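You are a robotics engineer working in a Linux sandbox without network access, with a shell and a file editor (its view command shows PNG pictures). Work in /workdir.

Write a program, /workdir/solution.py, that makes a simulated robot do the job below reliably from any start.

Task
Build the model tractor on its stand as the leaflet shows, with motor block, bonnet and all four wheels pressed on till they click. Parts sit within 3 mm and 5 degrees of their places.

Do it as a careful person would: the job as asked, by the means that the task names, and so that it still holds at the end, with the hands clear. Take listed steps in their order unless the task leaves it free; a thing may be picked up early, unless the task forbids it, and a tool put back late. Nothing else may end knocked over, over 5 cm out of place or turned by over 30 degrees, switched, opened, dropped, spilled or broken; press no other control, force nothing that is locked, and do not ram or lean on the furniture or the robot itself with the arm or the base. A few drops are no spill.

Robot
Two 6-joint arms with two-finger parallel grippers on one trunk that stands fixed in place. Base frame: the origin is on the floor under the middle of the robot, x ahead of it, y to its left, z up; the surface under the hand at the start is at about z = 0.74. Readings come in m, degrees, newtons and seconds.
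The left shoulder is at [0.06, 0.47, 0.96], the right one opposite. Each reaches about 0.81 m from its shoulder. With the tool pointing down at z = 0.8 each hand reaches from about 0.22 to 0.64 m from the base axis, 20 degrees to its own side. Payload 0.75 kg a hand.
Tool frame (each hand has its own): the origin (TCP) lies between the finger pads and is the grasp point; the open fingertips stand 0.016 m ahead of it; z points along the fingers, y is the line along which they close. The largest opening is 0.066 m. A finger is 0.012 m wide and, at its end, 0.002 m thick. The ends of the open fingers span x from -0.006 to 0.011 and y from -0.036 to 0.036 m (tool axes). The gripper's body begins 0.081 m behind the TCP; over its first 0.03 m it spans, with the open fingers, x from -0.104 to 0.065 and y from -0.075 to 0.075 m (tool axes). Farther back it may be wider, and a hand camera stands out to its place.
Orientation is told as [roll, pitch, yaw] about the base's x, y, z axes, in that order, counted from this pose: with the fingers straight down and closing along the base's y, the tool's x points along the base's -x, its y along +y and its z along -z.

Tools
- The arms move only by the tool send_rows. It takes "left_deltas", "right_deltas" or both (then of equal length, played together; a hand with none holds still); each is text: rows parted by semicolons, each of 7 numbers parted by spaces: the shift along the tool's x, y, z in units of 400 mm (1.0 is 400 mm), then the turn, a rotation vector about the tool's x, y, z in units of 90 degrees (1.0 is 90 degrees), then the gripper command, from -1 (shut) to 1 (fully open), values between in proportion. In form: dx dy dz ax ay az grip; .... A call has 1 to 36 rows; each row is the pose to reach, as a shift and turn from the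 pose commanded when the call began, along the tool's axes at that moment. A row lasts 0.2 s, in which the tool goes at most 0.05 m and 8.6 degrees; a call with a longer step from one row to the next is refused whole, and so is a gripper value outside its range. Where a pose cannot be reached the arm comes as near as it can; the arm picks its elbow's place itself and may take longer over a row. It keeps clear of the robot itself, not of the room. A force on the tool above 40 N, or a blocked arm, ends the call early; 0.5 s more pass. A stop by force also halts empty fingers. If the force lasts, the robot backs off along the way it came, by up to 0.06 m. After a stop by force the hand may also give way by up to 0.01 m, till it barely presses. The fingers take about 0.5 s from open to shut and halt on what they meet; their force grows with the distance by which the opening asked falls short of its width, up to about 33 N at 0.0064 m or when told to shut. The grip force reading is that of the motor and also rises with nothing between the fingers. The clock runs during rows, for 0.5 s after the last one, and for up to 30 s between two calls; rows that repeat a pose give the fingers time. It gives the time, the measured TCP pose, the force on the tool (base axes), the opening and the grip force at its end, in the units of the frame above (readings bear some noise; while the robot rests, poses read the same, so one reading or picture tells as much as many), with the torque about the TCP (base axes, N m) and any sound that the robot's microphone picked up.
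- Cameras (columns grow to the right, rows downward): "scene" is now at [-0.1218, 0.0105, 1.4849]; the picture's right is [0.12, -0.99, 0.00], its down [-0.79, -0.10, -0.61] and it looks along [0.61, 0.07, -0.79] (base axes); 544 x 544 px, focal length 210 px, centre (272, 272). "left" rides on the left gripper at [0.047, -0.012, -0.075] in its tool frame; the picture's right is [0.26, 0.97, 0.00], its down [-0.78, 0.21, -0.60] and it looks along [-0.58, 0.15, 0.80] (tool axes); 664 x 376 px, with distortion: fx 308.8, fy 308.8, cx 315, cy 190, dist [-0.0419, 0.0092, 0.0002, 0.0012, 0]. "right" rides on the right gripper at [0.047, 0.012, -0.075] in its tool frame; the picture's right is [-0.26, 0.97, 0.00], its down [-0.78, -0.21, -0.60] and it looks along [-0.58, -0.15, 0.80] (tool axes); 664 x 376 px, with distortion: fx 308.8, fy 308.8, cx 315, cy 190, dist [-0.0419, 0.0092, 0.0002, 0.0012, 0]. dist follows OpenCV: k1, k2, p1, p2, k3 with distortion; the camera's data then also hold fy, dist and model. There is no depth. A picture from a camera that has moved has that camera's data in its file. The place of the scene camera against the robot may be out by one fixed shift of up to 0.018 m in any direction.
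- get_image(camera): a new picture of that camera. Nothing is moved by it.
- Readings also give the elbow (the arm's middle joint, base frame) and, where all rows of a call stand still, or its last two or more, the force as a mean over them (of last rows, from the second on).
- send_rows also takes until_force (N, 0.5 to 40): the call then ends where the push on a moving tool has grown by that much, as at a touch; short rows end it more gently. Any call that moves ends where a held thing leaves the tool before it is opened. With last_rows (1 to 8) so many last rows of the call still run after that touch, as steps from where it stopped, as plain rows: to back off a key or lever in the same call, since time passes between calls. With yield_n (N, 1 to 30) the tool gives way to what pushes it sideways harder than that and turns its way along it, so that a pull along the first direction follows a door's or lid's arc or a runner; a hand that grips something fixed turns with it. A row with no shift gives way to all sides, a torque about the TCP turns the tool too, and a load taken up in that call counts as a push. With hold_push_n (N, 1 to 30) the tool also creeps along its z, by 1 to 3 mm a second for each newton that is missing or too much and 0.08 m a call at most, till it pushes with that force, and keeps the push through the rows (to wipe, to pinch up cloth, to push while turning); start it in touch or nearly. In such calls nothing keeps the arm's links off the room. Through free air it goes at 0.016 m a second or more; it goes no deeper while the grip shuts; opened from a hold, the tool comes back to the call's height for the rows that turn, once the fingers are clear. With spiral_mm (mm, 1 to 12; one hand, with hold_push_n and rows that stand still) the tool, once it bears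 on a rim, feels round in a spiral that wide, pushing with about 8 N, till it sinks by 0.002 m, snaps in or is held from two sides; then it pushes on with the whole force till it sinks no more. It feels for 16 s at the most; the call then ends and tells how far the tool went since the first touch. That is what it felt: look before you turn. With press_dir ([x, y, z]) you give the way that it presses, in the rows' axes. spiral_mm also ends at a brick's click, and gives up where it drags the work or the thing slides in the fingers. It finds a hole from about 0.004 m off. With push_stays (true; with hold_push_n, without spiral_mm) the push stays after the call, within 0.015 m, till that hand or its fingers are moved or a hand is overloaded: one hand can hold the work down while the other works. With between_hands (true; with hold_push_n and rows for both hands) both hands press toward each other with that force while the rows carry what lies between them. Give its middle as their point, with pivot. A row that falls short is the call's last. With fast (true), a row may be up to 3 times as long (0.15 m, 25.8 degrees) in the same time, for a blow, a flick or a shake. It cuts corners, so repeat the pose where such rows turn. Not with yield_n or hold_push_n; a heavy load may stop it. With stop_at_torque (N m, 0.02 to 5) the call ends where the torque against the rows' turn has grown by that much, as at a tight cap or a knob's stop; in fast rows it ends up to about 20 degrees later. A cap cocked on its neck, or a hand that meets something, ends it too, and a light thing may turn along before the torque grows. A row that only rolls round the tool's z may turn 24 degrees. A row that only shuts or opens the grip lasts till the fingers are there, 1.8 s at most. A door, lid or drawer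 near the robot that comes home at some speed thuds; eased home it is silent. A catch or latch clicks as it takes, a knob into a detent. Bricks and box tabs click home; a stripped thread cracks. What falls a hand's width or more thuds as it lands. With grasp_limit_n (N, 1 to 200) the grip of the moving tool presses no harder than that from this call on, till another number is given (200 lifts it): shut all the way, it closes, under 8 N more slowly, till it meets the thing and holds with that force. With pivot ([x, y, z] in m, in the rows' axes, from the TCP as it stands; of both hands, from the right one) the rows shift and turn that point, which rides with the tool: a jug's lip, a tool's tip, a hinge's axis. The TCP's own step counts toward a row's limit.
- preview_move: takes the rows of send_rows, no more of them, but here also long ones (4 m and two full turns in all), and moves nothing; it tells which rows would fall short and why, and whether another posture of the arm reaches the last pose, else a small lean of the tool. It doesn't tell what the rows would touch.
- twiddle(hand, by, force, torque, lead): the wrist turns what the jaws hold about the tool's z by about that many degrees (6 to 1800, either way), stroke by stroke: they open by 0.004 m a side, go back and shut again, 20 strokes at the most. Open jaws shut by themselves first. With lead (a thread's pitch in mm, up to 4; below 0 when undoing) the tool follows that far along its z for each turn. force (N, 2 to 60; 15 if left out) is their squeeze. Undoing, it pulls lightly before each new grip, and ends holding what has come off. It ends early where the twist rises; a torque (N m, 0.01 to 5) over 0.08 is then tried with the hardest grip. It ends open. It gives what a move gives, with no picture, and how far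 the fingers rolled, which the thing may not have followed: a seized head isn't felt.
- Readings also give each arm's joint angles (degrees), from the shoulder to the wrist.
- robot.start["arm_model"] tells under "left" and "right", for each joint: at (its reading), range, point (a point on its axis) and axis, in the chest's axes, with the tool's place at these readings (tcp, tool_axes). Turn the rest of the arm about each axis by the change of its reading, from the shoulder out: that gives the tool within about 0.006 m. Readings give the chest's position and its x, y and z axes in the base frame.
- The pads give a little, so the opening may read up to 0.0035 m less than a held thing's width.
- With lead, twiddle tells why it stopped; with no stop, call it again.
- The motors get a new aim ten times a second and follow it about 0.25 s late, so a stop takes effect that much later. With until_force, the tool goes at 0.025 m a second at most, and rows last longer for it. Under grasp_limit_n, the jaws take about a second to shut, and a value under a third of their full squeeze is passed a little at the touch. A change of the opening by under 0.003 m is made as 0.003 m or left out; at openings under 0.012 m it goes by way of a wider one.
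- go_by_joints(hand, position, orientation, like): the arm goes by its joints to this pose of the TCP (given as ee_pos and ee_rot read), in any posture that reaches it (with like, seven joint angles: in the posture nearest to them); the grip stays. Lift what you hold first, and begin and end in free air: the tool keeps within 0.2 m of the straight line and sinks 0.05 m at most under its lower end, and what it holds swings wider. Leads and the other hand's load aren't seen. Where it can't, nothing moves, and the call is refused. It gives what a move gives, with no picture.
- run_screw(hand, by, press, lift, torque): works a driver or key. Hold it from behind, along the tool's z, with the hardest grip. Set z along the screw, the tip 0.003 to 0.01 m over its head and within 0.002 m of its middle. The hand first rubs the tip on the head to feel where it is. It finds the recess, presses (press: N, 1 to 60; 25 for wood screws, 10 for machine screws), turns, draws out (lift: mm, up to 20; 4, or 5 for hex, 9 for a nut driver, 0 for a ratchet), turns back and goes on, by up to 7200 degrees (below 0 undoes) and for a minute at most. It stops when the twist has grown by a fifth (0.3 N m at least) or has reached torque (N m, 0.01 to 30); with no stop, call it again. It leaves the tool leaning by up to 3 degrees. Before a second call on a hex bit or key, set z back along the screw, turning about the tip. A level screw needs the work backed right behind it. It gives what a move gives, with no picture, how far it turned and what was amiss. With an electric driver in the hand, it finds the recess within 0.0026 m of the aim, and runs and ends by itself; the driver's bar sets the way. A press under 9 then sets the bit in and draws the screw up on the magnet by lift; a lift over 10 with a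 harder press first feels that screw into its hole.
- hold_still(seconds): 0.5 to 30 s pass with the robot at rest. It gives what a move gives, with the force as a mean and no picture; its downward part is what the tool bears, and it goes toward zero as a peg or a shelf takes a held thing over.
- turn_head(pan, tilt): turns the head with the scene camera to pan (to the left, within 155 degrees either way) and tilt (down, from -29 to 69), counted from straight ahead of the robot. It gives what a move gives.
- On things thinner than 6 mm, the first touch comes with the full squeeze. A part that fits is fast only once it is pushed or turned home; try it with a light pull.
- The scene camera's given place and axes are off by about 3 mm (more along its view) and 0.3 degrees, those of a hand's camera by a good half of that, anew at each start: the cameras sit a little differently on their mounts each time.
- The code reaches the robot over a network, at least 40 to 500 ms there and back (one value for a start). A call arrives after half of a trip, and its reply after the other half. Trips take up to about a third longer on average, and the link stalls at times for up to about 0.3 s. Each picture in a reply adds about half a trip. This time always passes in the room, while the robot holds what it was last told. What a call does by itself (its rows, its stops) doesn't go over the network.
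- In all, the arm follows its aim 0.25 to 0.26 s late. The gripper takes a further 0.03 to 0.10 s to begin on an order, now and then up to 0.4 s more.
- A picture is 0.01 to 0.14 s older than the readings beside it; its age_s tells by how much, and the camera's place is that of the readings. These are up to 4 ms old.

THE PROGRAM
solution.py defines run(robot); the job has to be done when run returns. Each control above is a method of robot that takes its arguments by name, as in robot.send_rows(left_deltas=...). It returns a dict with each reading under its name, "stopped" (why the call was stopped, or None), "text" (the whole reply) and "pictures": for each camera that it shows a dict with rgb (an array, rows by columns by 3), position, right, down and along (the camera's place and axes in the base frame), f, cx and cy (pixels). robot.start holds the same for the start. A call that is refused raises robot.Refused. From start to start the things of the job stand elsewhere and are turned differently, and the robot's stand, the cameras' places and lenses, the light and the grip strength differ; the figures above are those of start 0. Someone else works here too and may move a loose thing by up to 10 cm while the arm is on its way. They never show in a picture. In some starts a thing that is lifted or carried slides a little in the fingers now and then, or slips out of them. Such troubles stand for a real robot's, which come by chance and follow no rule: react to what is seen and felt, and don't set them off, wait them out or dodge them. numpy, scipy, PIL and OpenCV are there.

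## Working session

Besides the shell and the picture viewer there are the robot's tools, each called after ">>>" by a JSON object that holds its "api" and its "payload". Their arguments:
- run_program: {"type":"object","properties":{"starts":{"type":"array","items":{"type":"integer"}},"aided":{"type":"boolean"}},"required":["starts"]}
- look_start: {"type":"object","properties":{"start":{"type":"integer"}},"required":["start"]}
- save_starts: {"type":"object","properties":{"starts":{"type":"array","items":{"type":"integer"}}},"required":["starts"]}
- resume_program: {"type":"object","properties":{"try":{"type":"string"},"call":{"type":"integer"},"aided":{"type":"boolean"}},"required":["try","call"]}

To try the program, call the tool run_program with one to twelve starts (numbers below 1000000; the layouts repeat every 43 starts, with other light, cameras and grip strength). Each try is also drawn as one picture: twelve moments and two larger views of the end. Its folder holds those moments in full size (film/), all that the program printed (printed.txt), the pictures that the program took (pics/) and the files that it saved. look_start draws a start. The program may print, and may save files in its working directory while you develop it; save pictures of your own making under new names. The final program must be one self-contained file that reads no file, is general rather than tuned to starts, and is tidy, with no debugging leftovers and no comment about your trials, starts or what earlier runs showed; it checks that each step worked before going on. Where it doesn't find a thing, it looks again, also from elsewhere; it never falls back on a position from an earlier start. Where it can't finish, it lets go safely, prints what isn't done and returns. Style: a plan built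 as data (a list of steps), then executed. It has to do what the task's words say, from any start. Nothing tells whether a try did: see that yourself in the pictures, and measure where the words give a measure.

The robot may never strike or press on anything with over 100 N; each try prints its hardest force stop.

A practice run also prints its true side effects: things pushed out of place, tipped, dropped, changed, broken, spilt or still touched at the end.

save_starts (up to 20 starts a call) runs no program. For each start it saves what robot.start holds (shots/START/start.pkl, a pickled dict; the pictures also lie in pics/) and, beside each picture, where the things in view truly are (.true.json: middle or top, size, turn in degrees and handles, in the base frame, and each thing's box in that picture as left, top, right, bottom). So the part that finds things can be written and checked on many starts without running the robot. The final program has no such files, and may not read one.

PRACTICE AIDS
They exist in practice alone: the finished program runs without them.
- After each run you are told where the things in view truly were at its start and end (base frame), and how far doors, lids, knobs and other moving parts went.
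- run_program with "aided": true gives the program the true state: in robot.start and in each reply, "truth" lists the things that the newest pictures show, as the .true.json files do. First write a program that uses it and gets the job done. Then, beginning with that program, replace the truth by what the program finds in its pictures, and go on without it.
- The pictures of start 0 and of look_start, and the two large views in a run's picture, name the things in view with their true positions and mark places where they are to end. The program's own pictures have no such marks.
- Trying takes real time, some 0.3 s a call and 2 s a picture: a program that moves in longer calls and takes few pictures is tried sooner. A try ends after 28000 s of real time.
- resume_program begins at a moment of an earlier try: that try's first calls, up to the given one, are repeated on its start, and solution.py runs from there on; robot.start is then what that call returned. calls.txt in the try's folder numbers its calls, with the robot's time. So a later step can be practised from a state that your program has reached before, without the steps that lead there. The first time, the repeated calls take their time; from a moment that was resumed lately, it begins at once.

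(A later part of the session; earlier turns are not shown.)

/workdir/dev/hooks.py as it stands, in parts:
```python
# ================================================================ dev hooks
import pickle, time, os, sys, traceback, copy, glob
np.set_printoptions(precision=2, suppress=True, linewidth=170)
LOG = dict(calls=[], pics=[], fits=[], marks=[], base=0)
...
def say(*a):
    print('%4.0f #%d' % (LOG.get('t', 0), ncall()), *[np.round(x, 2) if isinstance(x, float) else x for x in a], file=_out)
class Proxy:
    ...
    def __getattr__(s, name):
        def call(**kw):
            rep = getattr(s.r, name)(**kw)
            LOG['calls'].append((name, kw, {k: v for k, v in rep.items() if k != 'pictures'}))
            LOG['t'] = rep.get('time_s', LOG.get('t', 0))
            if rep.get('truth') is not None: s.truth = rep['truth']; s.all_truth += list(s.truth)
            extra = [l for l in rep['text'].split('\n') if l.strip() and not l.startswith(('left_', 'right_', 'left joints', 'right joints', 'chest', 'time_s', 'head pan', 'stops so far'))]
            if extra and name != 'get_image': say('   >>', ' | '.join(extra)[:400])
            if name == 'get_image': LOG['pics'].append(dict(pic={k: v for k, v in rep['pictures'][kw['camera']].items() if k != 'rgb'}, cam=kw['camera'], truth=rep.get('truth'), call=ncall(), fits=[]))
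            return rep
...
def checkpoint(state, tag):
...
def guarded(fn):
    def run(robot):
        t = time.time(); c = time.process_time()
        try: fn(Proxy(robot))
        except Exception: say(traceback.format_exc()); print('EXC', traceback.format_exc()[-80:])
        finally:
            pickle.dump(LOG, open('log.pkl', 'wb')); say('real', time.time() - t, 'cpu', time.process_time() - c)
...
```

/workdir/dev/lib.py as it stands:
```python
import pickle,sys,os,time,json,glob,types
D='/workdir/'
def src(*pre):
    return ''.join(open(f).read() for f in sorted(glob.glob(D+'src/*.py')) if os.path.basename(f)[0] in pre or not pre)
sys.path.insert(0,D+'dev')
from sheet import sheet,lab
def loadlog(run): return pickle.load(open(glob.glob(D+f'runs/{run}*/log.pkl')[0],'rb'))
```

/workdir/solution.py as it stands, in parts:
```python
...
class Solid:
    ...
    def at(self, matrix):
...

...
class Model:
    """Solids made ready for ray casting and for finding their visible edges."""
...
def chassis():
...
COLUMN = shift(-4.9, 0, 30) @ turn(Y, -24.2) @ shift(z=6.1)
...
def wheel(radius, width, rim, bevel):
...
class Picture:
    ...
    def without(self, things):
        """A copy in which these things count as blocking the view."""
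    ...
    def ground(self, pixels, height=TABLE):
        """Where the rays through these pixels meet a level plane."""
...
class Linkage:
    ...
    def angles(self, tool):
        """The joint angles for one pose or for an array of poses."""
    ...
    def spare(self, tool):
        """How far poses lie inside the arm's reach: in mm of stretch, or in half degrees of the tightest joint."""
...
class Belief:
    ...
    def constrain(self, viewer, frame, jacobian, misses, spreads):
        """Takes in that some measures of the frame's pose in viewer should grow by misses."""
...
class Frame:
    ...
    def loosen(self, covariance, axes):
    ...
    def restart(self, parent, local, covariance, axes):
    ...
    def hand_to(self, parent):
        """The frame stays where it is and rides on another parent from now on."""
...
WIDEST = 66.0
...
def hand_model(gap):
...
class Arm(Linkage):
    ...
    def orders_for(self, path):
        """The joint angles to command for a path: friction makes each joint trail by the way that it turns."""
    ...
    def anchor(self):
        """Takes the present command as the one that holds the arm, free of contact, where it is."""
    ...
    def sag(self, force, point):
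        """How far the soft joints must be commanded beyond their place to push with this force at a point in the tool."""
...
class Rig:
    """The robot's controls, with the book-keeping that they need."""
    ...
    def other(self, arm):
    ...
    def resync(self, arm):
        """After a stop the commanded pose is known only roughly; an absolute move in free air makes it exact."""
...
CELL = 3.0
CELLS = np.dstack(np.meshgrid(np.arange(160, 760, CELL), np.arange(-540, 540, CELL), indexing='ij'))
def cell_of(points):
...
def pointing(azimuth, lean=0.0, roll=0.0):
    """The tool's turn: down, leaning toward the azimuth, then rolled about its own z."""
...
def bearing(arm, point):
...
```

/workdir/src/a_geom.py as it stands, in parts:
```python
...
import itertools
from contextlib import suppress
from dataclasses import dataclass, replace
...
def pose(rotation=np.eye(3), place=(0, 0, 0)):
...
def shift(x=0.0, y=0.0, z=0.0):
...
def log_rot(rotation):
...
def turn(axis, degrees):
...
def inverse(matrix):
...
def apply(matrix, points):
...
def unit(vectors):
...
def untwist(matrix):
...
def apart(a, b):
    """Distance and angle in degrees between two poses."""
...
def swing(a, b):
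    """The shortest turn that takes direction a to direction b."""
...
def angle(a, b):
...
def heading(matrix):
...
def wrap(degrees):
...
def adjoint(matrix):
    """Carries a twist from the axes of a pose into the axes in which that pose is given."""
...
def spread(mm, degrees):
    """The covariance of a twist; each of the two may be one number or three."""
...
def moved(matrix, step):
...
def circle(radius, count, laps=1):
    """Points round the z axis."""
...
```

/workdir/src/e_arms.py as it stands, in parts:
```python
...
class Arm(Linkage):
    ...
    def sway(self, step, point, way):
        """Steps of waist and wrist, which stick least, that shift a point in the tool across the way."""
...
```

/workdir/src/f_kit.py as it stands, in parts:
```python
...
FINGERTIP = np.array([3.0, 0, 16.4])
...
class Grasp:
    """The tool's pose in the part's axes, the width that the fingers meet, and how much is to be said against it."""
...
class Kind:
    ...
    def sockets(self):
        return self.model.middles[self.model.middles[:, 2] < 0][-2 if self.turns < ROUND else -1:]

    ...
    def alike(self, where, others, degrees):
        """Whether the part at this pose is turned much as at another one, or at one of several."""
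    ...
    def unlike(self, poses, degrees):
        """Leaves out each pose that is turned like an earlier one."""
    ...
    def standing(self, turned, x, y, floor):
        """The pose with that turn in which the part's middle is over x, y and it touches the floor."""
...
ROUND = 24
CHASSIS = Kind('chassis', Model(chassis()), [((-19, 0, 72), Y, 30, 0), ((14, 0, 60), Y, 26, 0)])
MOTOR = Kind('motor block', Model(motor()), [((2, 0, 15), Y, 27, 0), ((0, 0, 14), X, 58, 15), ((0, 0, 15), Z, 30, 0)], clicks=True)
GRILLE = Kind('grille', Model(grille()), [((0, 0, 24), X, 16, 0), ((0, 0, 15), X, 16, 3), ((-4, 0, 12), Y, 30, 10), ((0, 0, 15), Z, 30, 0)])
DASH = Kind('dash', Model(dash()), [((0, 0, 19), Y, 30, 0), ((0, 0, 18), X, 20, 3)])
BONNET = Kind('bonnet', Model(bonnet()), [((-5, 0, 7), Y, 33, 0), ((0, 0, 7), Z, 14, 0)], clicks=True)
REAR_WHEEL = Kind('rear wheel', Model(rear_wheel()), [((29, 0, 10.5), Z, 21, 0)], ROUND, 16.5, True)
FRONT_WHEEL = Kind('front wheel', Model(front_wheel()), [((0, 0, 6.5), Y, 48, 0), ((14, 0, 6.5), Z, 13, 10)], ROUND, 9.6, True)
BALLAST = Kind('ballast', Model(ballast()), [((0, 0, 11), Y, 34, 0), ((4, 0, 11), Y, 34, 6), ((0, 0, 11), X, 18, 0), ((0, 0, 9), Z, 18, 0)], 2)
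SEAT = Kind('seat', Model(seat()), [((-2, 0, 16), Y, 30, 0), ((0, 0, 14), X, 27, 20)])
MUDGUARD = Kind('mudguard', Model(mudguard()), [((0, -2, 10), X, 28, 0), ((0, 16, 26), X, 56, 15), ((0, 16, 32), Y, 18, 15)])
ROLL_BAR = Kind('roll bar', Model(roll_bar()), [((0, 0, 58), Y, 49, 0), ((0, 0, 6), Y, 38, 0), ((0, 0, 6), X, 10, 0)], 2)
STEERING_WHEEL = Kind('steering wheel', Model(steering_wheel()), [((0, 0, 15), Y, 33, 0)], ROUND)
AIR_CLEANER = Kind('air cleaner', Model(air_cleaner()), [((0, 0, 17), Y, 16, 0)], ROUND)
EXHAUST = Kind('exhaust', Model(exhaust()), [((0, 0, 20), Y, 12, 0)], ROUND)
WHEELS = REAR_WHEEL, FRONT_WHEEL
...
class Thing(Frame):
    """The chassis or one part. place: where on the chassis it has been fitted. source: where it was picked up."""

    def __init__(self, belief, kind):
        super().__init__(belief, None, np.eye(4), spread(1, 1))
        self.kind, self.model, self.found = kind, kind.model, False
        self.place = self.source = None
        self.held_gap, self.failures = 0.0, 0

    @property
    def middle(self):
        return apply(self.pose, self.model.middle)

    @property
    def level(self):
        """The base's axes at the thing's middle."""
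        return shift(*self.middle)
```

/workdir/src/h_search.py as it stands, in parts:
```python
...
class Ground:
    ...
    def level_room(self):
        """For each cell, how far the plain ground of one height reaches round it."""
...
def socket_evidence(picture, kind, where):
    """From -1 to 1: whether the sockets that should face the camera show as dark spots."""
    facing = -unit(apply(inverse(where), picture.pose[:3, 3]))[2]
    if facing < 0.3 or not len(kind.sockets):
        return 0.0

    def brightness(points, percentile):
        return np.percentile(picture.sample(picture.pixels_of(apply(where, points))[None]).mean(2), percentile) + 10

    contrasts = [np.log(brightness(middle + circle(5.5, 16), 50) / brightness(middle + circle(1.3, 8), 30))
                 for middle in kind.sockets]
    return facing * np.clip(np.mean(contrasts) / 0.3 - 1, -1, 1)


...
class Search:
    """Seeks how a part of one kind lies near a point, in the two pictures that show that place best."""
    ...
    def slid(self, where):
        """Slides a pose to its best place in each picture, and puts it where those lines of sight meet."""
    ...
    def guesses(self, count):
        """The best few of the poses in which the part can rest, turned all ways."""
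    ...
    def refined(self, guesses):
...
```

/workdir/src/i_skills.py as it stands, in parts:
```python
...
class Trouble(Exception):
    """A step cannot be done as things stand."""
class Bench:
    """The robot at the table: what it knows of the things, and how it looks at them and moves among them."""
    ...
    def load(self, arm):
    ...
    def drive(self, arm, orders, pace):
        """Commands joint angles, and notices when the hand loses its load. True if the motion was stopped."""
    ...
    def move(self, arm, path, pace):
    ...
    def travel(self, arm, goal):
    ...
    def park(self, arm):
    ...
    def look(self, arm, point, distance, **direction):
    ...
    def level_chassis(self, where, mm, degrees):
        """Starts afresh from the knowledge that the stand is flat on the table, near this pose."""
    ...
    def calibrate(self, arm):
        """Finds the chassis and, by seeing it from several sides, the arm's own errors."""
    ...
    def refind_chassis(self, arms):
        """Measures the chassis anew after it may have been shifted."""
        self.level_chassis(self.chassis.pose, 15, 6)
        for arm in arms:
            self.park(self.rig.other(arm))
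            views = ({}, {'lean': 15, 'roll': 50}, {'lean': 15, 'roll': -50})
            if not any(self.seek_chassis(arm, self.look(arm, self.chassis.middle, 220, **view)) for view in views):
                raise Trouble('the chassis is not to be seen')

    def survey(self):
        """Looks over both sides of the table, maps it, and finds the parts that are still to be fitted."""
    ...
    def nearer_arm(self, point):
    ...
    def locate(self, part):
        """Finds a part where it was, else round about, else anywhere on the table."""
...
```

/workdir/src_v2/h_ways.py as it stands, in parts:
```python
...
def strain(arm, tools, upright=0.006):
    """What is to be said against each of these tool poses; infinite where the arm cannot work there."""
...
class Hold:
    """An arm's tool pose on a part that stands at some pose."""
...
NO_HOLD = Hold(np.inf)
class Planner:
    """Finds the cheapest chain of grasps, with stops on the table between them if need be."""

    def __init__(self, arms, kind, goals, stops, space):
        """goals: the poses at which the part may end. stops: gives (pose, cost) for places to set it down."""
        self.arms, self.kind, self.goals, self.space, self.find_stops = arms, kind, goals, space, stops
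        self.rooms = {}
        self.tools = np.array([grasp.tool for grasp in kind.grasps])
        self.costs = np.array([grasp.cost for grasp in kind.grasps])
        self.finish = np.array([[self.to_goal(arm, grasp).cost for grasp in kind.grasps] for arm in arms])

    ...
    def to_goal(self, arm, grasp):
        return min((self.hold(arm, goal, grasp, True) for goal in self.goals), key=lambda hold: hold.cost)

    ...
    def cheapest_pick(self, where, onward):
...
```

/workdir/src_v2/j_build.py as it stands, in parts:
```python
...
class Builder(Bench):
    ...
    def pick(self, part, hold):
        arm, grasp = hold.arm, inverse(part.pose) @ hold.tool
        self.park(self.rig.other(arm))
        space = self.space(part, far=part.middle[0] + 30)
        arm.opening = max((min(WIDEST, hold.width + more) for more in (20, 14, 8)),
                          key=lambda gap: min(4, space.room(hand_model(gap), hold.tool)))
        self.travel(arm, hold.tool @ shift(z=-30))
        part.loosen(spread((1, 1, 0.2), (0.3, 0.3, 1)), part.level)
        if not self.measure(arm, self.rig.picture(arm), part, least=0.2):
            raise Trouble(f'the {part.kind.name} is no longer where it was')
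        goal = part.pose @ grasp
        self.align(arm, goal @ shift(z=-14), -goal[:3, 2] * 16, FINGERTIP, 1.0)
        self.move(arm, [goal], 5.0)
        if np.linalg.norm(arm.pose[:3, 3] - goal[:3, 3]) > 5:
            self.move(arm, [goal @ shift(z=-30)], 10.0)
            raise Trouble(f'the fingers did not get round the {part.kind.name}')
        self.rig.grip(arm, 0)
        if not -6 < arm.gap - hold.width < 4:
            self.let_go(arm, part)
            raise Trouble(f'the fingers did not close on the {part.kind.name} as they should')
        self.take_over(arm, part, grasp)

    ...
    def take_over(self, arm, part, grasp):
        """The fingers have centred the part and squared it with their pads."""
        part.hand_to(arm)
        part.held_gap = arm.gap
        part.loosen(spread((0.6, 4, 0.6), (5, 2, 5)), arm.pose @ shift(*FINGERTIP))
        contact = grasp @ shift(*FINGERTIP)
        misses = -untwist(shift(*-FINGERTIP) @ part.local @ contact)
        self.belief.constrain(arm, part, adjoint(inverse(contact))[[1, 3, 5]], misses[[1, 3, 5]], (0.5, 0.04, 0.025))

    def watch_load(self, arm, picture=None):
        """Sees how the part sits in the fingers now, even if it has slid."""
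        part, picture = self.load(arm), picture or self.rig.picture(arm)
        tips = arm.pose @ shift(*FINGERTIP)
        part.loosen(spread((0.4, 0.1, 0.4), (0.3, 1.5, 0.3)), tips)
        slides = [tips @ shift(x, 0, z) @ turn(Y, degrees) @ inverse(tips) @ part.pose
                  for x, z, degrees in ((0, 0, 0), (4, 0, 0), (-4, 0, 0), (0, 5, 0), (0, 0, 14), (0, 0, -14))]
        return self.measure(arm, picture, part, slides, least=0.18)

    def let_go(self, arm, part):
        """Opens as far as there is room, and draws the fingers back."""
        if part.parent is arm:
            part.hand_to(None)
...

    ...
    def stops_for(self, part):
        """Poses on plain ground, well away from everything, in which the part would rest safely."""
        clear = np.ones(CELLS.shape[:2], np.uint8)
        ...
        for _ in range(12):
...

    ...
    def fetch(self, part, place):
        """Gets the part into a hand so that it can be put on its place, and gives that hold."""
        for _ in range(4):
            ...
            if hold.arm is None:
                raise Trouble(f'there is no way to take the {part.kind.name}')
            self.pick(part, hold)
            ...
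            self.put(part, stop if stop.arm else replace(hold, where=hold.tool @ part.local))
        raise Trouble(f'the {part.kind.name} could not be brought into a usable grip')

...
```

```bash
cd /workdir && rm src/j_build.py src/k_plan.py && python3 - <<'E'
def sub(f,a,b,n=1):
    s=open(f).read(); assert s.count(a)>=1,(f,a); open(f,'w').write(s.replace(a,b) if n==0 else s.replace(a,b,n))
sub('src/f_kit.py',"return self.model.middles[self.model.middles[:, 2] < 0][-2 if self.turns < ROUND else -1:]","return [middle for solid, middle in zip(self.model.solids, self.model.middles) if middle[2] < 0 and solid.colour == 'black']")
sub('src/h_search.py',"not len(kind.sockets)","not kind.sockets")
sub('src/i_skills.py',"self.level_chassis(self.chassis.pose, 15, 6)","self.level_chassis(self.chassis.pose, 40, 10)")
E
cat > src/j_handle.py <<'E'


# ---------------------------------------------------------------- handling the parts


class Handler(Bench):
    """Picks parts up, sets them down, and turns them over on the table where it must."""

    def pick(self, part, hold):
        arm, grasp = hold.arm, inverse(part.pose) @ hold.tool
        self.park(self.rig.other(arm))
        space = self.space(part, far=part.middle[0] + 30)
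        arm.opening = max((min(WIDEST, hold.width + more) for more in (20, 14, 8)),
                          key=lambda gap: min(4, space.room(hand_model(gap), hold.tool)))
        self.travel(arm, hold.tool @ shift(z=-32))
        part.loosen(spread((1, 1, 0.2), (0.3, 0.3, 1)), part.level)
        if not self.measure(arm, self.rig.picture(arm), part, least=0.2):
            raise Trouble(f'the {part.kind.name} is no longer where it was')
        goal = part.pose @ grasp
        for back in (23, 15):
            self.creep(arm, goal @ shift(z=-back))
        self.move(arm, [goal], 5.0)
        if apart(arm.pose, goal)[0] > 5:
            self.move(arm, [goal @ shift(z=-30)], 10.0)
            raise Trouble(f'the fingers did not get round the {part.kind.name}')
        self.rig.grip(arm, 0)
        if not -6 < arm.gap - hold.width < 4:
            self.let_go(arm, part)
            raise Trouble(f'the fingers did not close on the {part.kind.name} as they should')
        self.take_over(arm, part, grasp)

    def take_over(self, arm, part, grasp):
        """The fingers have centred the part and squared it with their pads."""
        part.source, part.held_gap = part.pose, arm.gap
        part.hand_to(arm)
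        part.loosen(spread((0.6, 4, 0.6), (5, 2, 5)), arm.pose @ shift(*FINGERTIP))
        contact = grasp @ shift(*FINGERTIP)
        misses = -untwist(shift(*-FINGERTIP) @ part.local @ contact)
        self.belief.constrain(arm, part, adjoint(inverse(contact))[[1, 3, 5]], misses[[1, 3, 5]], (0.5, 0.04, 0.025))

    def watch_load(self, arm, picture):
        """Sees how the part sits in the fingers now, even if it has slid."""
        part, tips = self.load(arm), arm.pose @ shift(*FINGERTIP)
        part.loosen(spread((0.4, 0.1, 0.4), (0.3, 1.5, 0.3)), tips)
        slides = [tips @ shift(x, 0, z) @ turn(Y, degrees) @ inverse(tips) @ part.pose
                  for x, z, degrees in ((0, 0, 0), (4, 0, 0), (-4, 0, 0), (0, 5, 0), (0, 0, 14), (0, 0, -14))]
        return self.measure(arm, picture, part, slides, least=0.18)

    def let_go(self, arm, part):
        """Opens as far as there is room, and draws the fingers back."""
        if part.parent is arm:
            part.hand_to(None)
        space, tool = self.space(part, far=part.middle[0] + 30), arm.pose
        self.rig.grip(arm, max((min(WIDEST, round(arm.gap) + more) for more in (16, 11, 7, 5)),
                               key=lambda gap: min(1.5, space.room(hand_model(gap), tool))))
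        self.move(arm, [tool @ shift(z=-32)], 8.0)

    def put(self, part, where):
        """Sets a held part down at this pose."""
        arm = part.parent
        self.park(self.rig.other(arm))
        self.travel(arm, moved(where @ inverse(part.local), Z * 25))
        self.watch_load(arm, self.rig.picture(arm))
        goal = where @ inverse(part.local)
        for height in (15, 7):
            self.creep(arm, moved(goal, Z * height))
        self.move(arm, [moved(goal, -Z * 2.5)], 3.0)
        self.let_go(arm, part)
        part.loosen(spread(1.5, 3), part.level)

    def stops_for(self, part):
        """Poses on plain ground, well away from everything, in which the part would rest safely."""
        clear = np.ones(CELLS.shape[:2], np.uint8)
        clear[cell_of(self.space(part).points)] = 0
        level, clear = self.ground.level_room(), cv2.distanceTransform(clear, cv2.DIST_L2, 5) * CELL
        worth = np.minimum(level - 0.8 * part.model.reach, 15) + np.minimum(clear - part.model.reach, 45)
        worth[(level < 0.8 * part.model.reach + 4) | (clear < part.model.reach + 12) | (abs(CELLS[..., 1]) > 400)
              | (abs(CELLS[..., 0] - self.ground.front - 200) > 145)] = 0
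        for _ in range(12):
            cell = np.unravel_index(worth.argmax(), worth.shape)
            if worth[cell] <= 0:
                break
            for lying, tipping in part.kind.rests:
                for turned in part.kind.unlike([turn(Z, yaw) @ lying for yaw in range(0, 360, 20)] if tipping > 8.5 else [], 7):
                    yield part.kind.standing(turned, *CELLS[cell], self.floor[cell]), 250 / tipping + (60 - worth[cell]) / 3
            worth[np.linalg.norm(CELLS - CELLS[cell], axis=2) < 80] = 0

    def planner(self, part, goal):
        return Planner(self.arms, part.kind, goal, lambda: self.stops_for(part), self.space(part, far=part.middle[0] + 30))

    def set_aside(self, part, planner):
        """Puts a held part where it can best be taken again; a wheel goes back into its cradle."""
        stop = NO_HOLD if part.kind in WHEELS and part.failures else planner.stop(part.parent, part.grasp)
        self.put(part, stop.where if stop.arm else part.source)

    def fetch(self, part, place):
        """Gets the part into a hand so that it can be put on its place, and gives that hold."""
        for _ in range(4):
            on_pegs = part.parent is self.chassis
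            if on_pegs:
                part.hand_to(None)
            else:
                self.locate(part)
            planner = self.planner(part, self.chassis.pose @ place)
            hold = planner.pick(part.pose)
            if hold.arm is None:
                raise Trouble(f'there is no way to take the {part.kind.name}')
            self.pick(part, hold)
            self.move(hold.arm, [moved(hold.arm.pose, 30 * (part.pose[:3, 2] if on_pegs else Z))], 8.0)
            self.watch_load(hold.arm, self.rig.picture(hold.arm))
            last = planner.to_goal(hold.arm, part.grasp)
            if last.arm:
                return last
            self.set_aside(part, planner)
        raise Trouble(f'the {part.kind.name} could not be brought into a usable grip')
E
cat > src/k_build.py <<'E'


# ---------------------------------------------------------------- building


class Fitting:
    """A held part at its place on the tractor. Heights count from that place, out along the pegs."""

    def __init__(self, bench, part, place):
        self.bench, self.rig, self.part, self.place = bench, bench.rig, part, place
        self.arm, self.helper = part.parent, bench.rig.other(part.parent)
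        self.tip, self.clicks_before = part.kind.travel, bench.rig.clicks

    @property
    def where(self):
        return self.bench.chassis.pose @ self.place

    @property
    def way(self):
        return self.where[:3, 2]

    @property
    def offset(self):
        return inverse(self.where) @ self.part.pose

    @property
    def height(self):
        return self.offset[2, 3]

    @property
    def clicked(self):
        return self.rig.clicks > self.clicks_before

    def tool_at(self, height, aside=0.0):
        return self.where @ shift(*Z * height + aside) @ inverse(self.part.local)

    def watch(self):
        """Measures the part and the chassis from the hand that holds it. True if the chassis was seen."""
        picture = self.rig.picture(self.arm)
        self.bench.watch_load(self.arm, picture)
        return self.bench.watch_chassis(self.arm, picture, self.part)

    def witness(self):
        """Measures both from the other hand; it looks at a wheel's inner face."""
        bench, point = self.bench, self.where[:3, 3] + self.way * 15
        azimuth = wrap(heading(swing(X, self.way)) - bearing(self.helper, point)) if self.part.kind in WHEELS else 0.0
        with suppress(Trouble):
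            picture = bench.look(self.helper, point, 190, azimuth=azimuth, lean=27)
            self.part.loosen(spread(0.7, 0.7), self.part.level)
            return (bench.watch_chassis(self.helper, picture, self.part)
                    and bench.measure(self.helper, picture, self.part, others=[bench.chassis]))

    def push(self, newtons, radius=0.0, centred=False):
        """Pushes along the pegs, circling meanwhile round the present spot or round the place."""
        arm, point = self.arm, self.part.local[:3, 3]
        middle = arm.angles(self.tool_at(self.height)) if centred else arm.joints
        order = arm.orders_for([middle])[-1] + arm.sag(-self.way * newtons, point)
        steps = circle(radius * np.linspace(0.3, 1.7, 17).clip(0, 1), 17, 2) @ self.where[:3, :3].T if radius else []
        laps = [order + arm.sway(step, point, self.way) + arm.sag(0.2 * step, point) for step in steps]
        self.bench.drive(arm, [order, *laps, order], 5.0)

    def engage(self):
        """Lowers the part from just over the pegs and feels for them. True if it has gone on."""
        for clearance in (9, 4):
            self.bench.creep(self.arm, self.tool_at(self.tip + clearance))
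        spiral = zip(self.tip + np.linspace(2, -3, 12), circle(1.2, 12, 1.5))
        self.bench.move(self.arm, [self.tool_at(*turn) for turn in spiral] + [self.tool_at(self.tip - 5)], 3.0)
        for radius in (2.0, 3.5, 5.0):
            if self.height > self.tip - 3.2:
                self.push(3, radius, centred=True)
        return self.height <= self.tip - 3.2

    def slide_on(self):
        """True if the part has gone all the way down, or as far as its catch."""
        self.bench.move(self.arm, [self.tool_at(-1.0)], 2.5)
        for newtons, radius in ((4, 1.0), (7, 2.5)):
            if not self.clicked and (newtons < 5 or self.height > 2.5):
                self.push(newtons, radius)
        self.relax()
        self.watch()
        return self.clicked or self.height < (4.5 if self.part.kind.clicks else 2.5)

    def relax(self):
        self.bench.move(self.arm, [self.arm.pose], 4.0)

    def brace_pose(self):
        """Where the other hand's shut fingertips can hold the stand's plate down, across from a wheel."""
        chassis, (x, y) = self.bench.chassis, self.place[:2, 3]
        tools, costs = [], []
        for along in (0, 25, -25, 50, -50, 75, -75):
            spot = apply(chassis.pose, (np.clip(x + along, -92, 92), -np.sign(y) * 52, 8))
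            for turned in itertools.product(range(0, 360, 30), (0, 15, 30, 45), range(0, 360, 45)):
                tools.append(shift(*spot) @ pointing(*turned) @ shift(*-FINGERTIP))
                costs.append(0.3 * abs(along) + max(0, self.bench.ground.front + 10 - spot[0]))
        costs, space = costs + strain(self.helper, np.array(tools), 0.01), self.bench.space(None, self.arm)
        for index in np.argsort(costs)[:np.isfinite(costs).sum()]:
            if space.room(hand_model(0), moved(tools[index], Z * 10)) > 7:
                return tools[index]

    @contextmanager
    def stand_held(self):
        """A wheel is pressed on from the side, so meanwhile the other hand keeps the stand from sliding."""
        bench, helper = self.bench, self.helper
        tool = self.brace_pose() if self.part.kind in WHEELS and not self.clicked else None
        if tool is None:
            yield
            return
        self.rig.grip(helper, 0)
        bench.travel(helper, moved(tool, Z * 14) @ shift(z=-14))
        bench.creep(helper, moved(tool, Z * 10))
        bench.move(helper, [moved(tool, -Z * 2)], 4.0)
        bench.drive(helper, [helper.orders_for([helper.joints])[-1] + helper.sag(self.way * 4 - Z * 18, FINGERTIP)], 6.0)
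        try:
            yield
        finally:
            bench.move(helper, [helper.pose, moved(tool, Z * 14) @ shift(z=-14)], 8.0)

    def press_home(self):
        """Pushes harder and harder till the part clicks."""
        with self.stand_held():
            start = self.height
            for newtons in (9, 12, 15, 18, 21, 24, 27):
                if not self.clicked and self.height > start - 6:
                    self.push(newtons)
            self.relax()
        return self.clicked

    def carry_out(self):
        bench, name = self.bench, self.part.kind.name
        bench.park(self.helper)
        bench.travel(self.arm, self.tool_at(self.tip + 16))
        for attempt in range(3):
            seen = self.watch()
            if attempt or not seen or self.part.kind is REAR_WHEEL:
                seen = self.witness() or seen
            if not seen:
                raise Trouble('the chassis is not where it was')
            if self.engage() and self.slide_on() and (not self.part.kind.clicks or self.press_home()):
                return
            bench.move(self.arm, [moved(self.arm.pose, self.way * (self.tip + 14 - self.height))], 5.0)
            self.rig.resync(self.arm)
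            self.arm.anchor()
        raise Trouble(f'the {name} does not go on')


class Builder(Handler):
    """The steps of the job."""

    def take_stock(self):
        for arm in self.arms:
            self.calibrate(arm)
        self.survey()

    def stand_goal(self):
        """Where the stand should be: near the robot, clear of the boards, with its nose in a hand's reach."""
        stand, nearest = self.chassis, max(350.0, self.ground.front + 72)
        obstacles = np.vstack([CELLS[self.ground.boards], self.space(stand).points[:, :2]])

        def clearance(where):
            beyond = abs(apply(inverse(where), np.c_[obstacles, np.zeros(len(obstacles))])[:, :2]) - (105, 62)
            return beyond.max(1).min(initial=20)

        def cost(step):
            where = moved(stand.pose, step)
            nose = where @ shift(88, 0, 80) @ pointing(180, 12)
            reach = max(arm.spare(nose @ turn(Z, roll)) for arm in self.arms for roll in (0, 180))
            room = min(clearance(moved(stand.pose, step * share)) for share in (0.25, 0.5, 0.75, 1))
            return (max(0, 25 - reach) + 0.4 * max(0, where[0, 3] - nearest) + 0.1 * abs(where[1, 3]) + 0.1 * abs(step[1])
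                    + 2 * max(0, min(10, clearance(stand.pose)) - room) + 12 * step.any())

        back = min(0, nearest - stand.pose[0, 3])
        return moved(stand.pose, min([np.zeros(3)] + [np.array([back, aside, 0]) for aside in range(-60, 61, 10)], key=cost))

    def draw_stand(self):
        """Slides the stand over the table to where the hands can work on all of the tractor."""
        stand, goal = self.chassis, self.stand_goal()
        step = (goal - stand.pose)[:3, 3]
        if not step.any():
            return
        planner = self.planner(stand, goal)
        hold = planner.cheapest_pick(stand.pose, planner.finish)
        if hold.arm is None:
            raise Trouble('there is no way to take hold of the stand')
        arm, newtons = hold.arm, 6.0
        self.pick(stand, hold)
        for _ in range(20):
            left = (goal - stand.pose)[:3, 3] @ unit(step)
            if left < 7:
                break
            aim = moved(goal @ inverse(stand.local), -unit(step) * max(0, left - 25))
            self.drive(arm, [arm.orders_for([arm.angles(aim)])[-1] + arm.sag(unit(step) * newtons + Z * 4, FINGERTIP)], 8.0)
            newtons = np.clip(newtons + 0.25 * (aim - arm.pose)[:3, 3] @ unit(step), 0, 18)
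        self.move(arm, [arm.pose], 5.0)
        self.let_go(arm, stand)
        self.refind_chassis(self.arms)
        if apart(stand.pose, goal)[0] > 30:
            raise Trouble('the stand did not follow the hand')

    def watch_chassis(self, arm, picture, part):
        self.chassis.loosen(spread((0.2, 0.2, 0), (0, 0, 0.1)), self.chassis.pose)
        return self.measure(arm, picture.without([part]), self.chassis, spans=(10, 6, 4, 3, 2, 2))

    def mount(self, part, place):
        """Notes that a part is on its place, or with None that it is not."""
        part.place = place
        fitted = [solid.at(part.place) for part in self.parts if part.place is not None for solid in part.model.solids]
        self.chassis.model = Model(CHASSIS.model.solids + fitted)

    def pictures_of(self, point, arm):
        """Pictures of a point on the tractor, one after the other, at first from where this hand is."""
        if arm:
            yield arm, self.rig.picture(arm)
        nearer = self.nearer_arm(point)
        for arm, roll in ((nearer, 0), (self.rig.other(nearer), 0), (nearer, 90 * nearer.side)):
            self.park(self.rig.other(arm))
            yield arm, self.look(arm, point, 165, lean=12, roll=roll)

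    def sits(self, part, place, arm=None):
        """Whether pictures show a part on its place. If not, the part is left with the pose that they show."""
        shifts = [shift(z=4), shift(z=8)] + [turn(Z, 180)] * (part.kind.turns == 1)
        astray = 0
        for arm, picture in self.pictures_of(apply(self.chassis.pose @ place, part.model.middle), arm):
            where = self.chassis.pose @ place
            part.restart(self.chassis, place, spread((0.5, 0.5, 1.5), 1.5), where)
            if self.watch_chassis(arm, picture, part) and self.measure(
                    arm, picture, part, [where @ step for step in shifts], least=0.2, others=[self.chassis]):
                offset = inverse(place) @ part.local
                if np.linalg.norm(offset[:3, 3]) < 2.5 and angle(offset[:3, 2], Z) < 5 and part.kind.alike(offset, np.eye(4), 30):
                    return True
                astray += 1
                if astray == 2:
                    return False
        part.hand_to(None)
        return False

    def fit(self, kind, place):
        """Takes the nearest loose part of this kind and puts it on its place."""
        part = min((part for part in self.parts if part.kind is kind and part.place is None),
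                   key=lambda part: np.linalg.norm(part.middle - apply(self.chassis.pose, place[:3, 3])))
        try:
            hold = self.fetch(part, place)
            place = inverse(self.chassis.pose) @ hold.where
            Fitting(self, part, place).carry_out()
            self.let_go(hold.arm, part)
            if not kind.clicks and not self.sits(part, place, hold.arm):
                raise Trouble(f'the {kind.name} does not sit on its place')
        except Trouble:
            part.failures += 1
            with suppress(Trouble):
                if part.parent in self.arms and part.found:
                    self.set_aside(part, self.planner(part, self.chassis.pose @ place))
            raise
        self.mount(part, place)
        if kind in WHEELS:
            self.refind_chassis([hold.arm])

    def check_all(self):
        """Looks once more at each part that is not held by a catch, and puts it back if it has come off."""
        for part in self.parts:
            place = part.place
            if not part.kind.clicks:
                self.mount(part, None)
                if self.sits(part, place):
                    self.mount(part, place)
                else:
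                    self.fit(part.kind, place)

    def recover(self):
        """Frees the hands after trouble, and makes sure of the chassis."""
        for arm in self.arms:
            part = self.load(arm)
            if part is self.chassis:
                self.let_go(arm, part)
            elif part:
                self.put(part, part.source)
        if self.chassis.found:
            self.refind_chassis([self.nearer_arm(self.chassis.middle)])

    def carry_out(self, step):
        """True if the step was done, in however many attempts."""
        for _ in range(ATTEMPTS):
            try:
                step.action(self, *step.details)
                return True
            except Trouble as trouble:
                print(f'{step.name}: {trouble}')
                with suppress(Trouble):
                    self.recover()
        return False

    def withdraw(self):
        for arm in self.arms:
            with suppress(Trouble):
                self.park(arm)
E
cat > src/l_plan.py <<'E'


# ---------------------------------------------------------------- the plan

ATTEMPTS = 5


@dataclass
class Step:
    name: str
    action: callable
    details: tuple = ()


def fit(kind, place, side=''):
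    """The step that puts one part on its place, which is given in the tractor's axes."""
    return Step(f'fit the {side}{kind.name}', Builder.fit, (kind, place))


ON_DASH, ON_BONNET = shift(-20.0, 0, 80.2), shift(31.5, 0, 96.0)

PLAN = [
    Step('find the chassis and the parts', Builder.take_stock),
    Step('draw the stand within reach', Builder.draw_stand),
    fit(MOTOR, shift(23.0, 0, 66.0)),
    fit(GRILLE, shift(64.3, 0, 66.0)),
    fit(DASH, ON_DASH),
    fit(BONNET, ON_BONNET),
    fit(REAR_WHEEL, shift(-61.0, 38.0, 66.0) @ turn(X, -90), 'left '),
    fit(REAR_WHEEL, shift(-61.0, -38.0, 66.0) @ turn(X, 90), 'right '),
    fit(FRONT_WHEEL, shift(58.3, 36.0, 48.0) @ turn(X, -90), 'left '),
    fit(FRONT_WHEEL, shift(58.3, -36.0, 48.0) @ turn(X, 90), 'right '),
    fit(BALLAST, shift(87.7, 0, 56.0)),
    fit(SEAT, shift(-60.6, 0, 80.2)),
    fit(MUDGUARD, shift(-61.0, 27.3, 80.2), 'left '),
    fit(MUDGUARD, shift(-61.0, -27.3, 80.2) @ turn(Z, 180), 'right '),
    fit(ROLL_BAR, shift(-86.3, 0, 80.2)),
    fit(STEERING_WHEEL, ON_DASH @ COLUMN),
    fit(AIR_CLEANER, ON_BONNET @ shift(-16.3, -4.6, 14)),
    fit(EXHAUST, ON_BONNET @ shift(18.7, 4.6, 14)),
    Step('check the whole tractor', Builder.check_all),
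]


def run(robot):
    builder = Builder(robot, [step.details[0] for step in PLAN if step.action is Builder.fit])
    undone = list(itertools.dropwhile(builder.carry_out, PLAN))
    builder.withdraw()
    print('Not done: ' + ', '.join(step.name for step in undone) if undone else 'The tractor is built.')
E
python3 - <<'E'
def sub(f,a,b,n=1):
    f='/workdir/src/'+f; s=open(f).read(); assert s.count(a)>=1,(f,a); open(f,'w').write(s.replace(a,b) if n==0 else s.replace(a,b,n))
sub('a_geom.py','import suppress','import contextmanager, suppress')
sub('h_ways.py','''kind, goals, stops, space):
        """goals: the poses at which the part may end. stops: gives (pose, cost) for places to set it down."""
        self.arms, self.kind, self.goals, self.space, self.find_stops = arms, kind, goals, space, stops''','''kind, goal, stops, space):
        """goal: the pose at which the part is to end. stops: gives (pose, cost) for places to set it down."""
        self.arms, self.kind, self.goal, self.space, self.find_stops = arms, kind, goal, space, stops''')
sub('h_ways.py','return min((self.hold(arm, goal, grasp, True) for goal in self.goals), key=lambda hold: hold.cost)','return self.hold(arm, self.goal, grasp, True)')
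sub('f_kit.py','''    @property
    def level(self):''','''    @property
    def grasp(self):
        """How the hand holds the thing at present."""
        return Grasp(inverse(self.local), round(self.held_gap + 1), 0.0)

    @property
    def level(self):''')
E
sed -i 's/\[C@p\]/C@p/' dev/k4.py
cat > dev/hooks2.py <<'E'
NAMES={'grey motor block':MOTOR,'radiator grille':GRILLE,'dash and fuel tank':DASH,'teal bonnet':BONNET,'rear tractor wheel':REAR_WHEEL,'front tractor wheel':FRONT_WHEEL,'front ballast':BALLAST,'brown tractor seat':SEAT,'mudguard':MUDGUARD,'roll bar':ROLL_BAR,'steering wheel':STEERING_WHEEL,'air cleaner':AIR_CLEANER,'exhaust stack':EXHAUST,'tractor chassis on its stand':CHASSIS}
def brief(x):
    if isinstance(x,Thing): return f'{x.kind.name}@{x.middle.round()} tilt{angle(x.pose[:3,2],Z):.0f} yaw{heading(x.pose):.0f}'
    if isinstance(x,Arm): return x.name
    if isinstance(x,Hold): return f'Hold({x.cost:.0f} {x.arm.name} w{x.width} tcp{x.tool[:3,3].round()} z{x.tool[:3,2].round(2)} x{x.tool[:3,0].round(1)} inpart z{(inverse(x.where)@x.tool)[:3,2].round(1)} y{(inverse(x.where)@x.tool)[:3,1].round(1)} p{(inverse(x.where)@x.tool)[:3,3].round()})' if x.arm else 'NOHOLD'
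    if isinstance(x,(bool,np.bool_,float,int,str)): return str(x)
    if isinstance(x,tuple): return ','.join(map(brief,x))
    return ''
def truth_near(robot,thing):
    ts=[t for t in robot.truth if NAMES.get(t['name']) is thing.kind]
    if not ts: return ''
    t=min(ts,key=lambda t:np.linalg.norm(np.array(t['centre'])*1000-thing.middle))
    return f"TRUE{(np.array(t['centre'])*1000-thing.middle).round()} tilt{t.get('tilt')} yaw{wrap(t.get('yaw',0)-90):.0f}"
def traced(cls,name):
    f=getattr(cls,name)
    def g(self,*a,**k):
        t=time.process_time()
        r=f(self,*a,**k)
        say('<',name,brief(r),*[brief(x)+(' '+truth_near(self.rig.robot,x) if name in('inspect','sits') else '') for x in a if isinstance(x,Thing)],'cpu%.1f'%(time.process_time()-t)); return r
    setattr(cls,name,g)
for n in('pick','put','inspect','survey','spot','sits','refind_chassis'): traced(Builder,n)
for n in('pick','stop'): traced(Planner,n)
def offs(f):
    o=f.offset; return f'{o[:3,3].round(1)} r{np.degrees(log_rot(o)).round(1)}'
def traced_f(name):
    f=getattr(Fitting,name)
    def g(self,*a,**k):
        r=f(self,*a,**k); rep=LOG['last']
        say('   f.'+name,*a,brief(r),offs(self),'F',np.round(rep[self.arm.name+'_ft_force']),'CLICK' if self.clicked else ''); return r
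    setattr(Fitting,name,g)
for n in('watch','witness','push','engage','slide_on','press_home'): traced_f(n)
_bp=Fitting.brace_pose
def brace_pose(self):
    t=_bp(self); say('   brace',None if t is None else (apply(inverse(self.bench.chassis.pose)@t,FINGERTIP).round(),t[:3,2].round(2))); return t
Fitting.brace_pose=brace_pose
_fco=Fitting.carry_out
def fco(self):
    say('  FITTING',self.part.kind.name,self.arm.name,'z',self.tool_at(0)[:3,2].round(2),'x',self.tool_at(0)[:3,0].round(1)); return _fco(self)
Fitting.carry_out=fco
_creep=Bench.creep
def creep(self,arm,goal):
    _creep(self,arm,goal); say('     creep',(apply(arm.pose,FINGERTIP)-apply(goal,FINGERTIP)).round(1),'%.1f'%apart(arm.pose,goal)[1])
Bench.creep=creep
_measure=Bench.measure
def measure(self,arm,picture,thing,*a,**k):
    before=inverse(arm.camera.pose)@thing.pose
    r=_measure(self,arm,picture,thing,*a,**k)
    LOG['pics'][picture.number].setdefault('tried',[]).append((thing.kind.name,before,inverse(arm.camera.pose)@thing.pose,r,[(p.kind.name,p.place) for p in self.parts if p.place is not None] if thing is self.chassis else []))
    if not r: say('  NOT SEEN',arm.name,thing.kind.name)
    return r
Bench.measure=measure
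_rwr=Search.right_way_round
def rwr(self,s):
    ways=_rwr(self,s); say('   ways',*['%.0f/%.2f'%(w.score,w.support) for w in ways[:4]]); return ways
Search.right_way_round=rwr
_grip=Rig.grip
def grip(self,arm,o): _grip(self,arm,o); say('     grip',o,'gap',arm.gap,LOG['last'][arm.name+'_finger_force'])
Rig.grip=grip
_sg=Builder.stand_goal
def sg(self): g=_sg(self); say('stand',self.chassis.pose[:3,3],heading(self.chassis.pose),'->',g[:3,3],'front',self.ground.front); return g
Builder.stand_goal=sg
def print(*a): say('TROUBLE' if ':' in a[0] else '',*a)
def quick_spot(self,part,pictures,near=None):
    taken=[p.middle for p in self.parts if p.found]
    pts=[np.array(t['centre'])*1000 for t in self.rig.robot.all_truth[::-1] if NAMES.get(t['name']) is part.kind]
    pts=[p for p in pts if all(np.linalg.norm(p-q)>25 for q in taken)]
    if not pts or near is not None: return _spot(self,part,pictures,near)
    search=Search(pictures,part.kind,pts[0])
    if not search.pictures: return False
    best=search.refined(search.guesses(2)); part.found=True
    part.restart(None,best.pose,spread(4,6),best.pose); return True
_spot=Builder.spot
def dev_run(robot,b=None,first=0,last=99):
    b=b or Builder(robot,[s.details[0] for s in PLAN if s.action is Builder.fit]); bad=[]
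    for i,step in list(enumerate(PLAN))[first:last]:
        say('=====',i,step.name)
        if step.action is Builder.check_all and bad: break
        if not b.carry_out(step):
            bad.append(step.name); say('FAILED',step.name)
            if i<2: break
        checkpoint(b,str(i))
    b.withdraw(); say('END',bad)
E
python3 - <<'E'
f='/workdir/dev/hooks.py'; s=open(f).read()
s=s.replace("LOG['t'] = rep.get('time_s', LOG.get('t', 0))","LOG['t'] = rep.get('time_s', LOG.get('t', 0))\n            if name != 'get_image': LOG['last'] = LOG['calls'][-1][2]")
s=s.replace("    print('%4.0f","    builtins.print('%4.0f").replace("import pickle,","import builtins, pickle,").replace("print('EXC'","builtins.print('EXC'")
open(f,'w').write(s)
E
cat > dev/x5.py <<'E'
Builder.spot=quick_spot
ATTEMPTS=3
run=guarded(dev_run)
E
python3 dev/build.py hooks2.py x5.py; python3 -m pyflakes solution.py 2>/dev/null | head
```

```text
built 2416 lines
```

```bash
cd /workdir && cat dev/d4.py dev/det.py; python3 dev/ov.py 011_start3 '[]' 1 100 2>&1 | tail -1; grep -n "inspect" runs/011_start[234]/dev.txt | grep wheel | cut -c1-150 | head
```

```text
exec(open('/workdir/dev/det.py').read())
tiles=[]; out=[]
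for run in sys.argv[1].split(','):
    L=loadlog('009_start'+run+'/../009_start'+run)['pics']
    tags=[p.get('tag') for p in L]
    for name,kind in NAMES.items():
        if len(sys.argv)>3 and not any(k in name for k in sys.argv[3].split(',')): continue
        idx=[i for i,t in enumerate(tags) if t==name]
        for i in idx[::2]:
            if i+1 not in idx: continue
            pics=[mk(L[i]),mk(L[i+1])]
            ts=[t for P in pics for t in P.truth if t['name']==name]
            if not ts: continue
            c=min((np.array(t['centre'])*1000 for t in ts),key=lambda c:np.linalg.norm(c-pics[0].pose[:3,3]))
            t=time.time(); S=Search(pics,kind,c+[5,5,0]); G=S.guesses(6); s=S.refined(G) if G else None
            if s is None: continue
            R=S.right_way_round(s); s=R[0]; R=[s]+[r for r in R if len(kind.unlike([s.pose,r.pose],20))==2]
            print(run,i,'%-14s'%kind.name,'%.0f %.2f'%(s.score,s.support),versus(pics[0],kind,s.pose),'%.1fs'%(time.time()-t),['%.0f/%.2f/%.0f'%(r.score,r.support,angle(r.pose[:3,2],Z)) for r in R[1:4]])
            out.append((run,i,name,s.pose,s.support))
            tiles.append(crop(pics[1],kind.model,s.pose,run+kind.name))
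pickle.dump(out,open(f'/tmp/close{sys.argv[2]}.pkl','wb'))
sheet(tiles,8,220); os.rename('v/m.png',f'v/{sys.argv[2]}.png')
import sys; sys.path.insert(0,'/workdir/dev')
from lib import *
exec(src()); np.set_printoptions(precision=1,suppress=True,linewidth=170)
NAMES={'grey motor block':MOTOR,'radiator grille':GRILLE,'dash and fuel tank':DASH,'teal bonnet':BONNET,'rear tractor wheel':REAR_WHEEL,'front tractor wheel':FRONT_WHEEL,'front ballast':BALLAST,'brown tractor seat':SEAT,'mudguard':MUDGUARD,'roll bar':ROLL_BAR,'steering wheel':STEERING_WHEEL,'air cleaner':AIR_CLEANER,'exhaust stack':EXHAUST}
def mk(p):
    P=Picture(p['pic']); P.pose=p.get('pose2',p['pose']); P.white=p['white']; P.block(finger_model(round(p['gap'],1)),P.pose@inverse(p['mount'])); P.truth=p['truth']; return P
def crop(P,model,where,label='',size=220,draw=True,others=()):
    u=P.pixels_of(apply(where,model.middle)); r=model.reach*1.25*P.focal/np.linalg.norm(apply(where,model.middle)-P.pose[:3,3])*1.1
    k=2*r/size; M=np.array([[-k,0,u[0]+r],[0,-k,u[1]+r]])
    im=cv2.warpAffine(P.rgb[...,::-1].astype(np.uint8).copy(),M,(size,size),flags=cv2.INTER_CUBIC|cv2.WARP_INVERSE_MAP)
    if draw:
        e=visible_edges(P,model,inverse(P.pose)@where,others,spacing=max(.7,4*k))
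        for q in P.pixels_of(apply(where,e.points)): cv2.circle(im,tuple(np.rint((u+r-q)/k*8).astype(int).tolist()),7,(255,0,255),-1,cv2.LINE_AA,3)
    cv2.putText(im,label,(2,13),0,.45,(0,0,0),3); cv2.putText(im,label,(2,13),0,.45,(0,255,255),1); return im
def versus(P,kind,where):
    c=apply(where,kind.model.middle); ts=[t for t in P.truth if NAMES.get(t['name']) is kind]
    if not ts: return 'no truth'
    t=min(ts,key=lambda t:np.linalg.norm(np.array(t['centre'])*1000-c))
    return f"d {c-np.array(t['centre'])*1000} tilt {angle(where[:3,2],Z):.0f}/{t.get('tilt',0):.0f} dyaw {wrap(heading(where)+90-t.get('yaw',0)):.0f}"
ValueError: max() iterable argument is empty
runs/011_start2/dev.txt:129: 664 #311 < inspect True rear wheel@[ 464. -364.  791.] tilt90 yaw-1 cpu3.1
runs/011_start3/dev.txt:187: 518 #273 < inspect True rear wheel@[494. 331. 791.] tilt90 yaw2 cpu3.4
runs/011_start3/dev.txt:225: 584 #315 < inspect False rear wheel@[328.  73. 805.] tilt91 yaw-6 cpu0.4
runs/011_start3/dev.txt:230: 643 #358 < inspect True front wheel@[389. 325. 773.] tilt92 yaw1 cpu2.8
runs/011_start4/dev.txt:201: 631 #307 < inspect True rear wheel@[ 511. -313.  792.] tilt90 yaw0 cpu3.5
```

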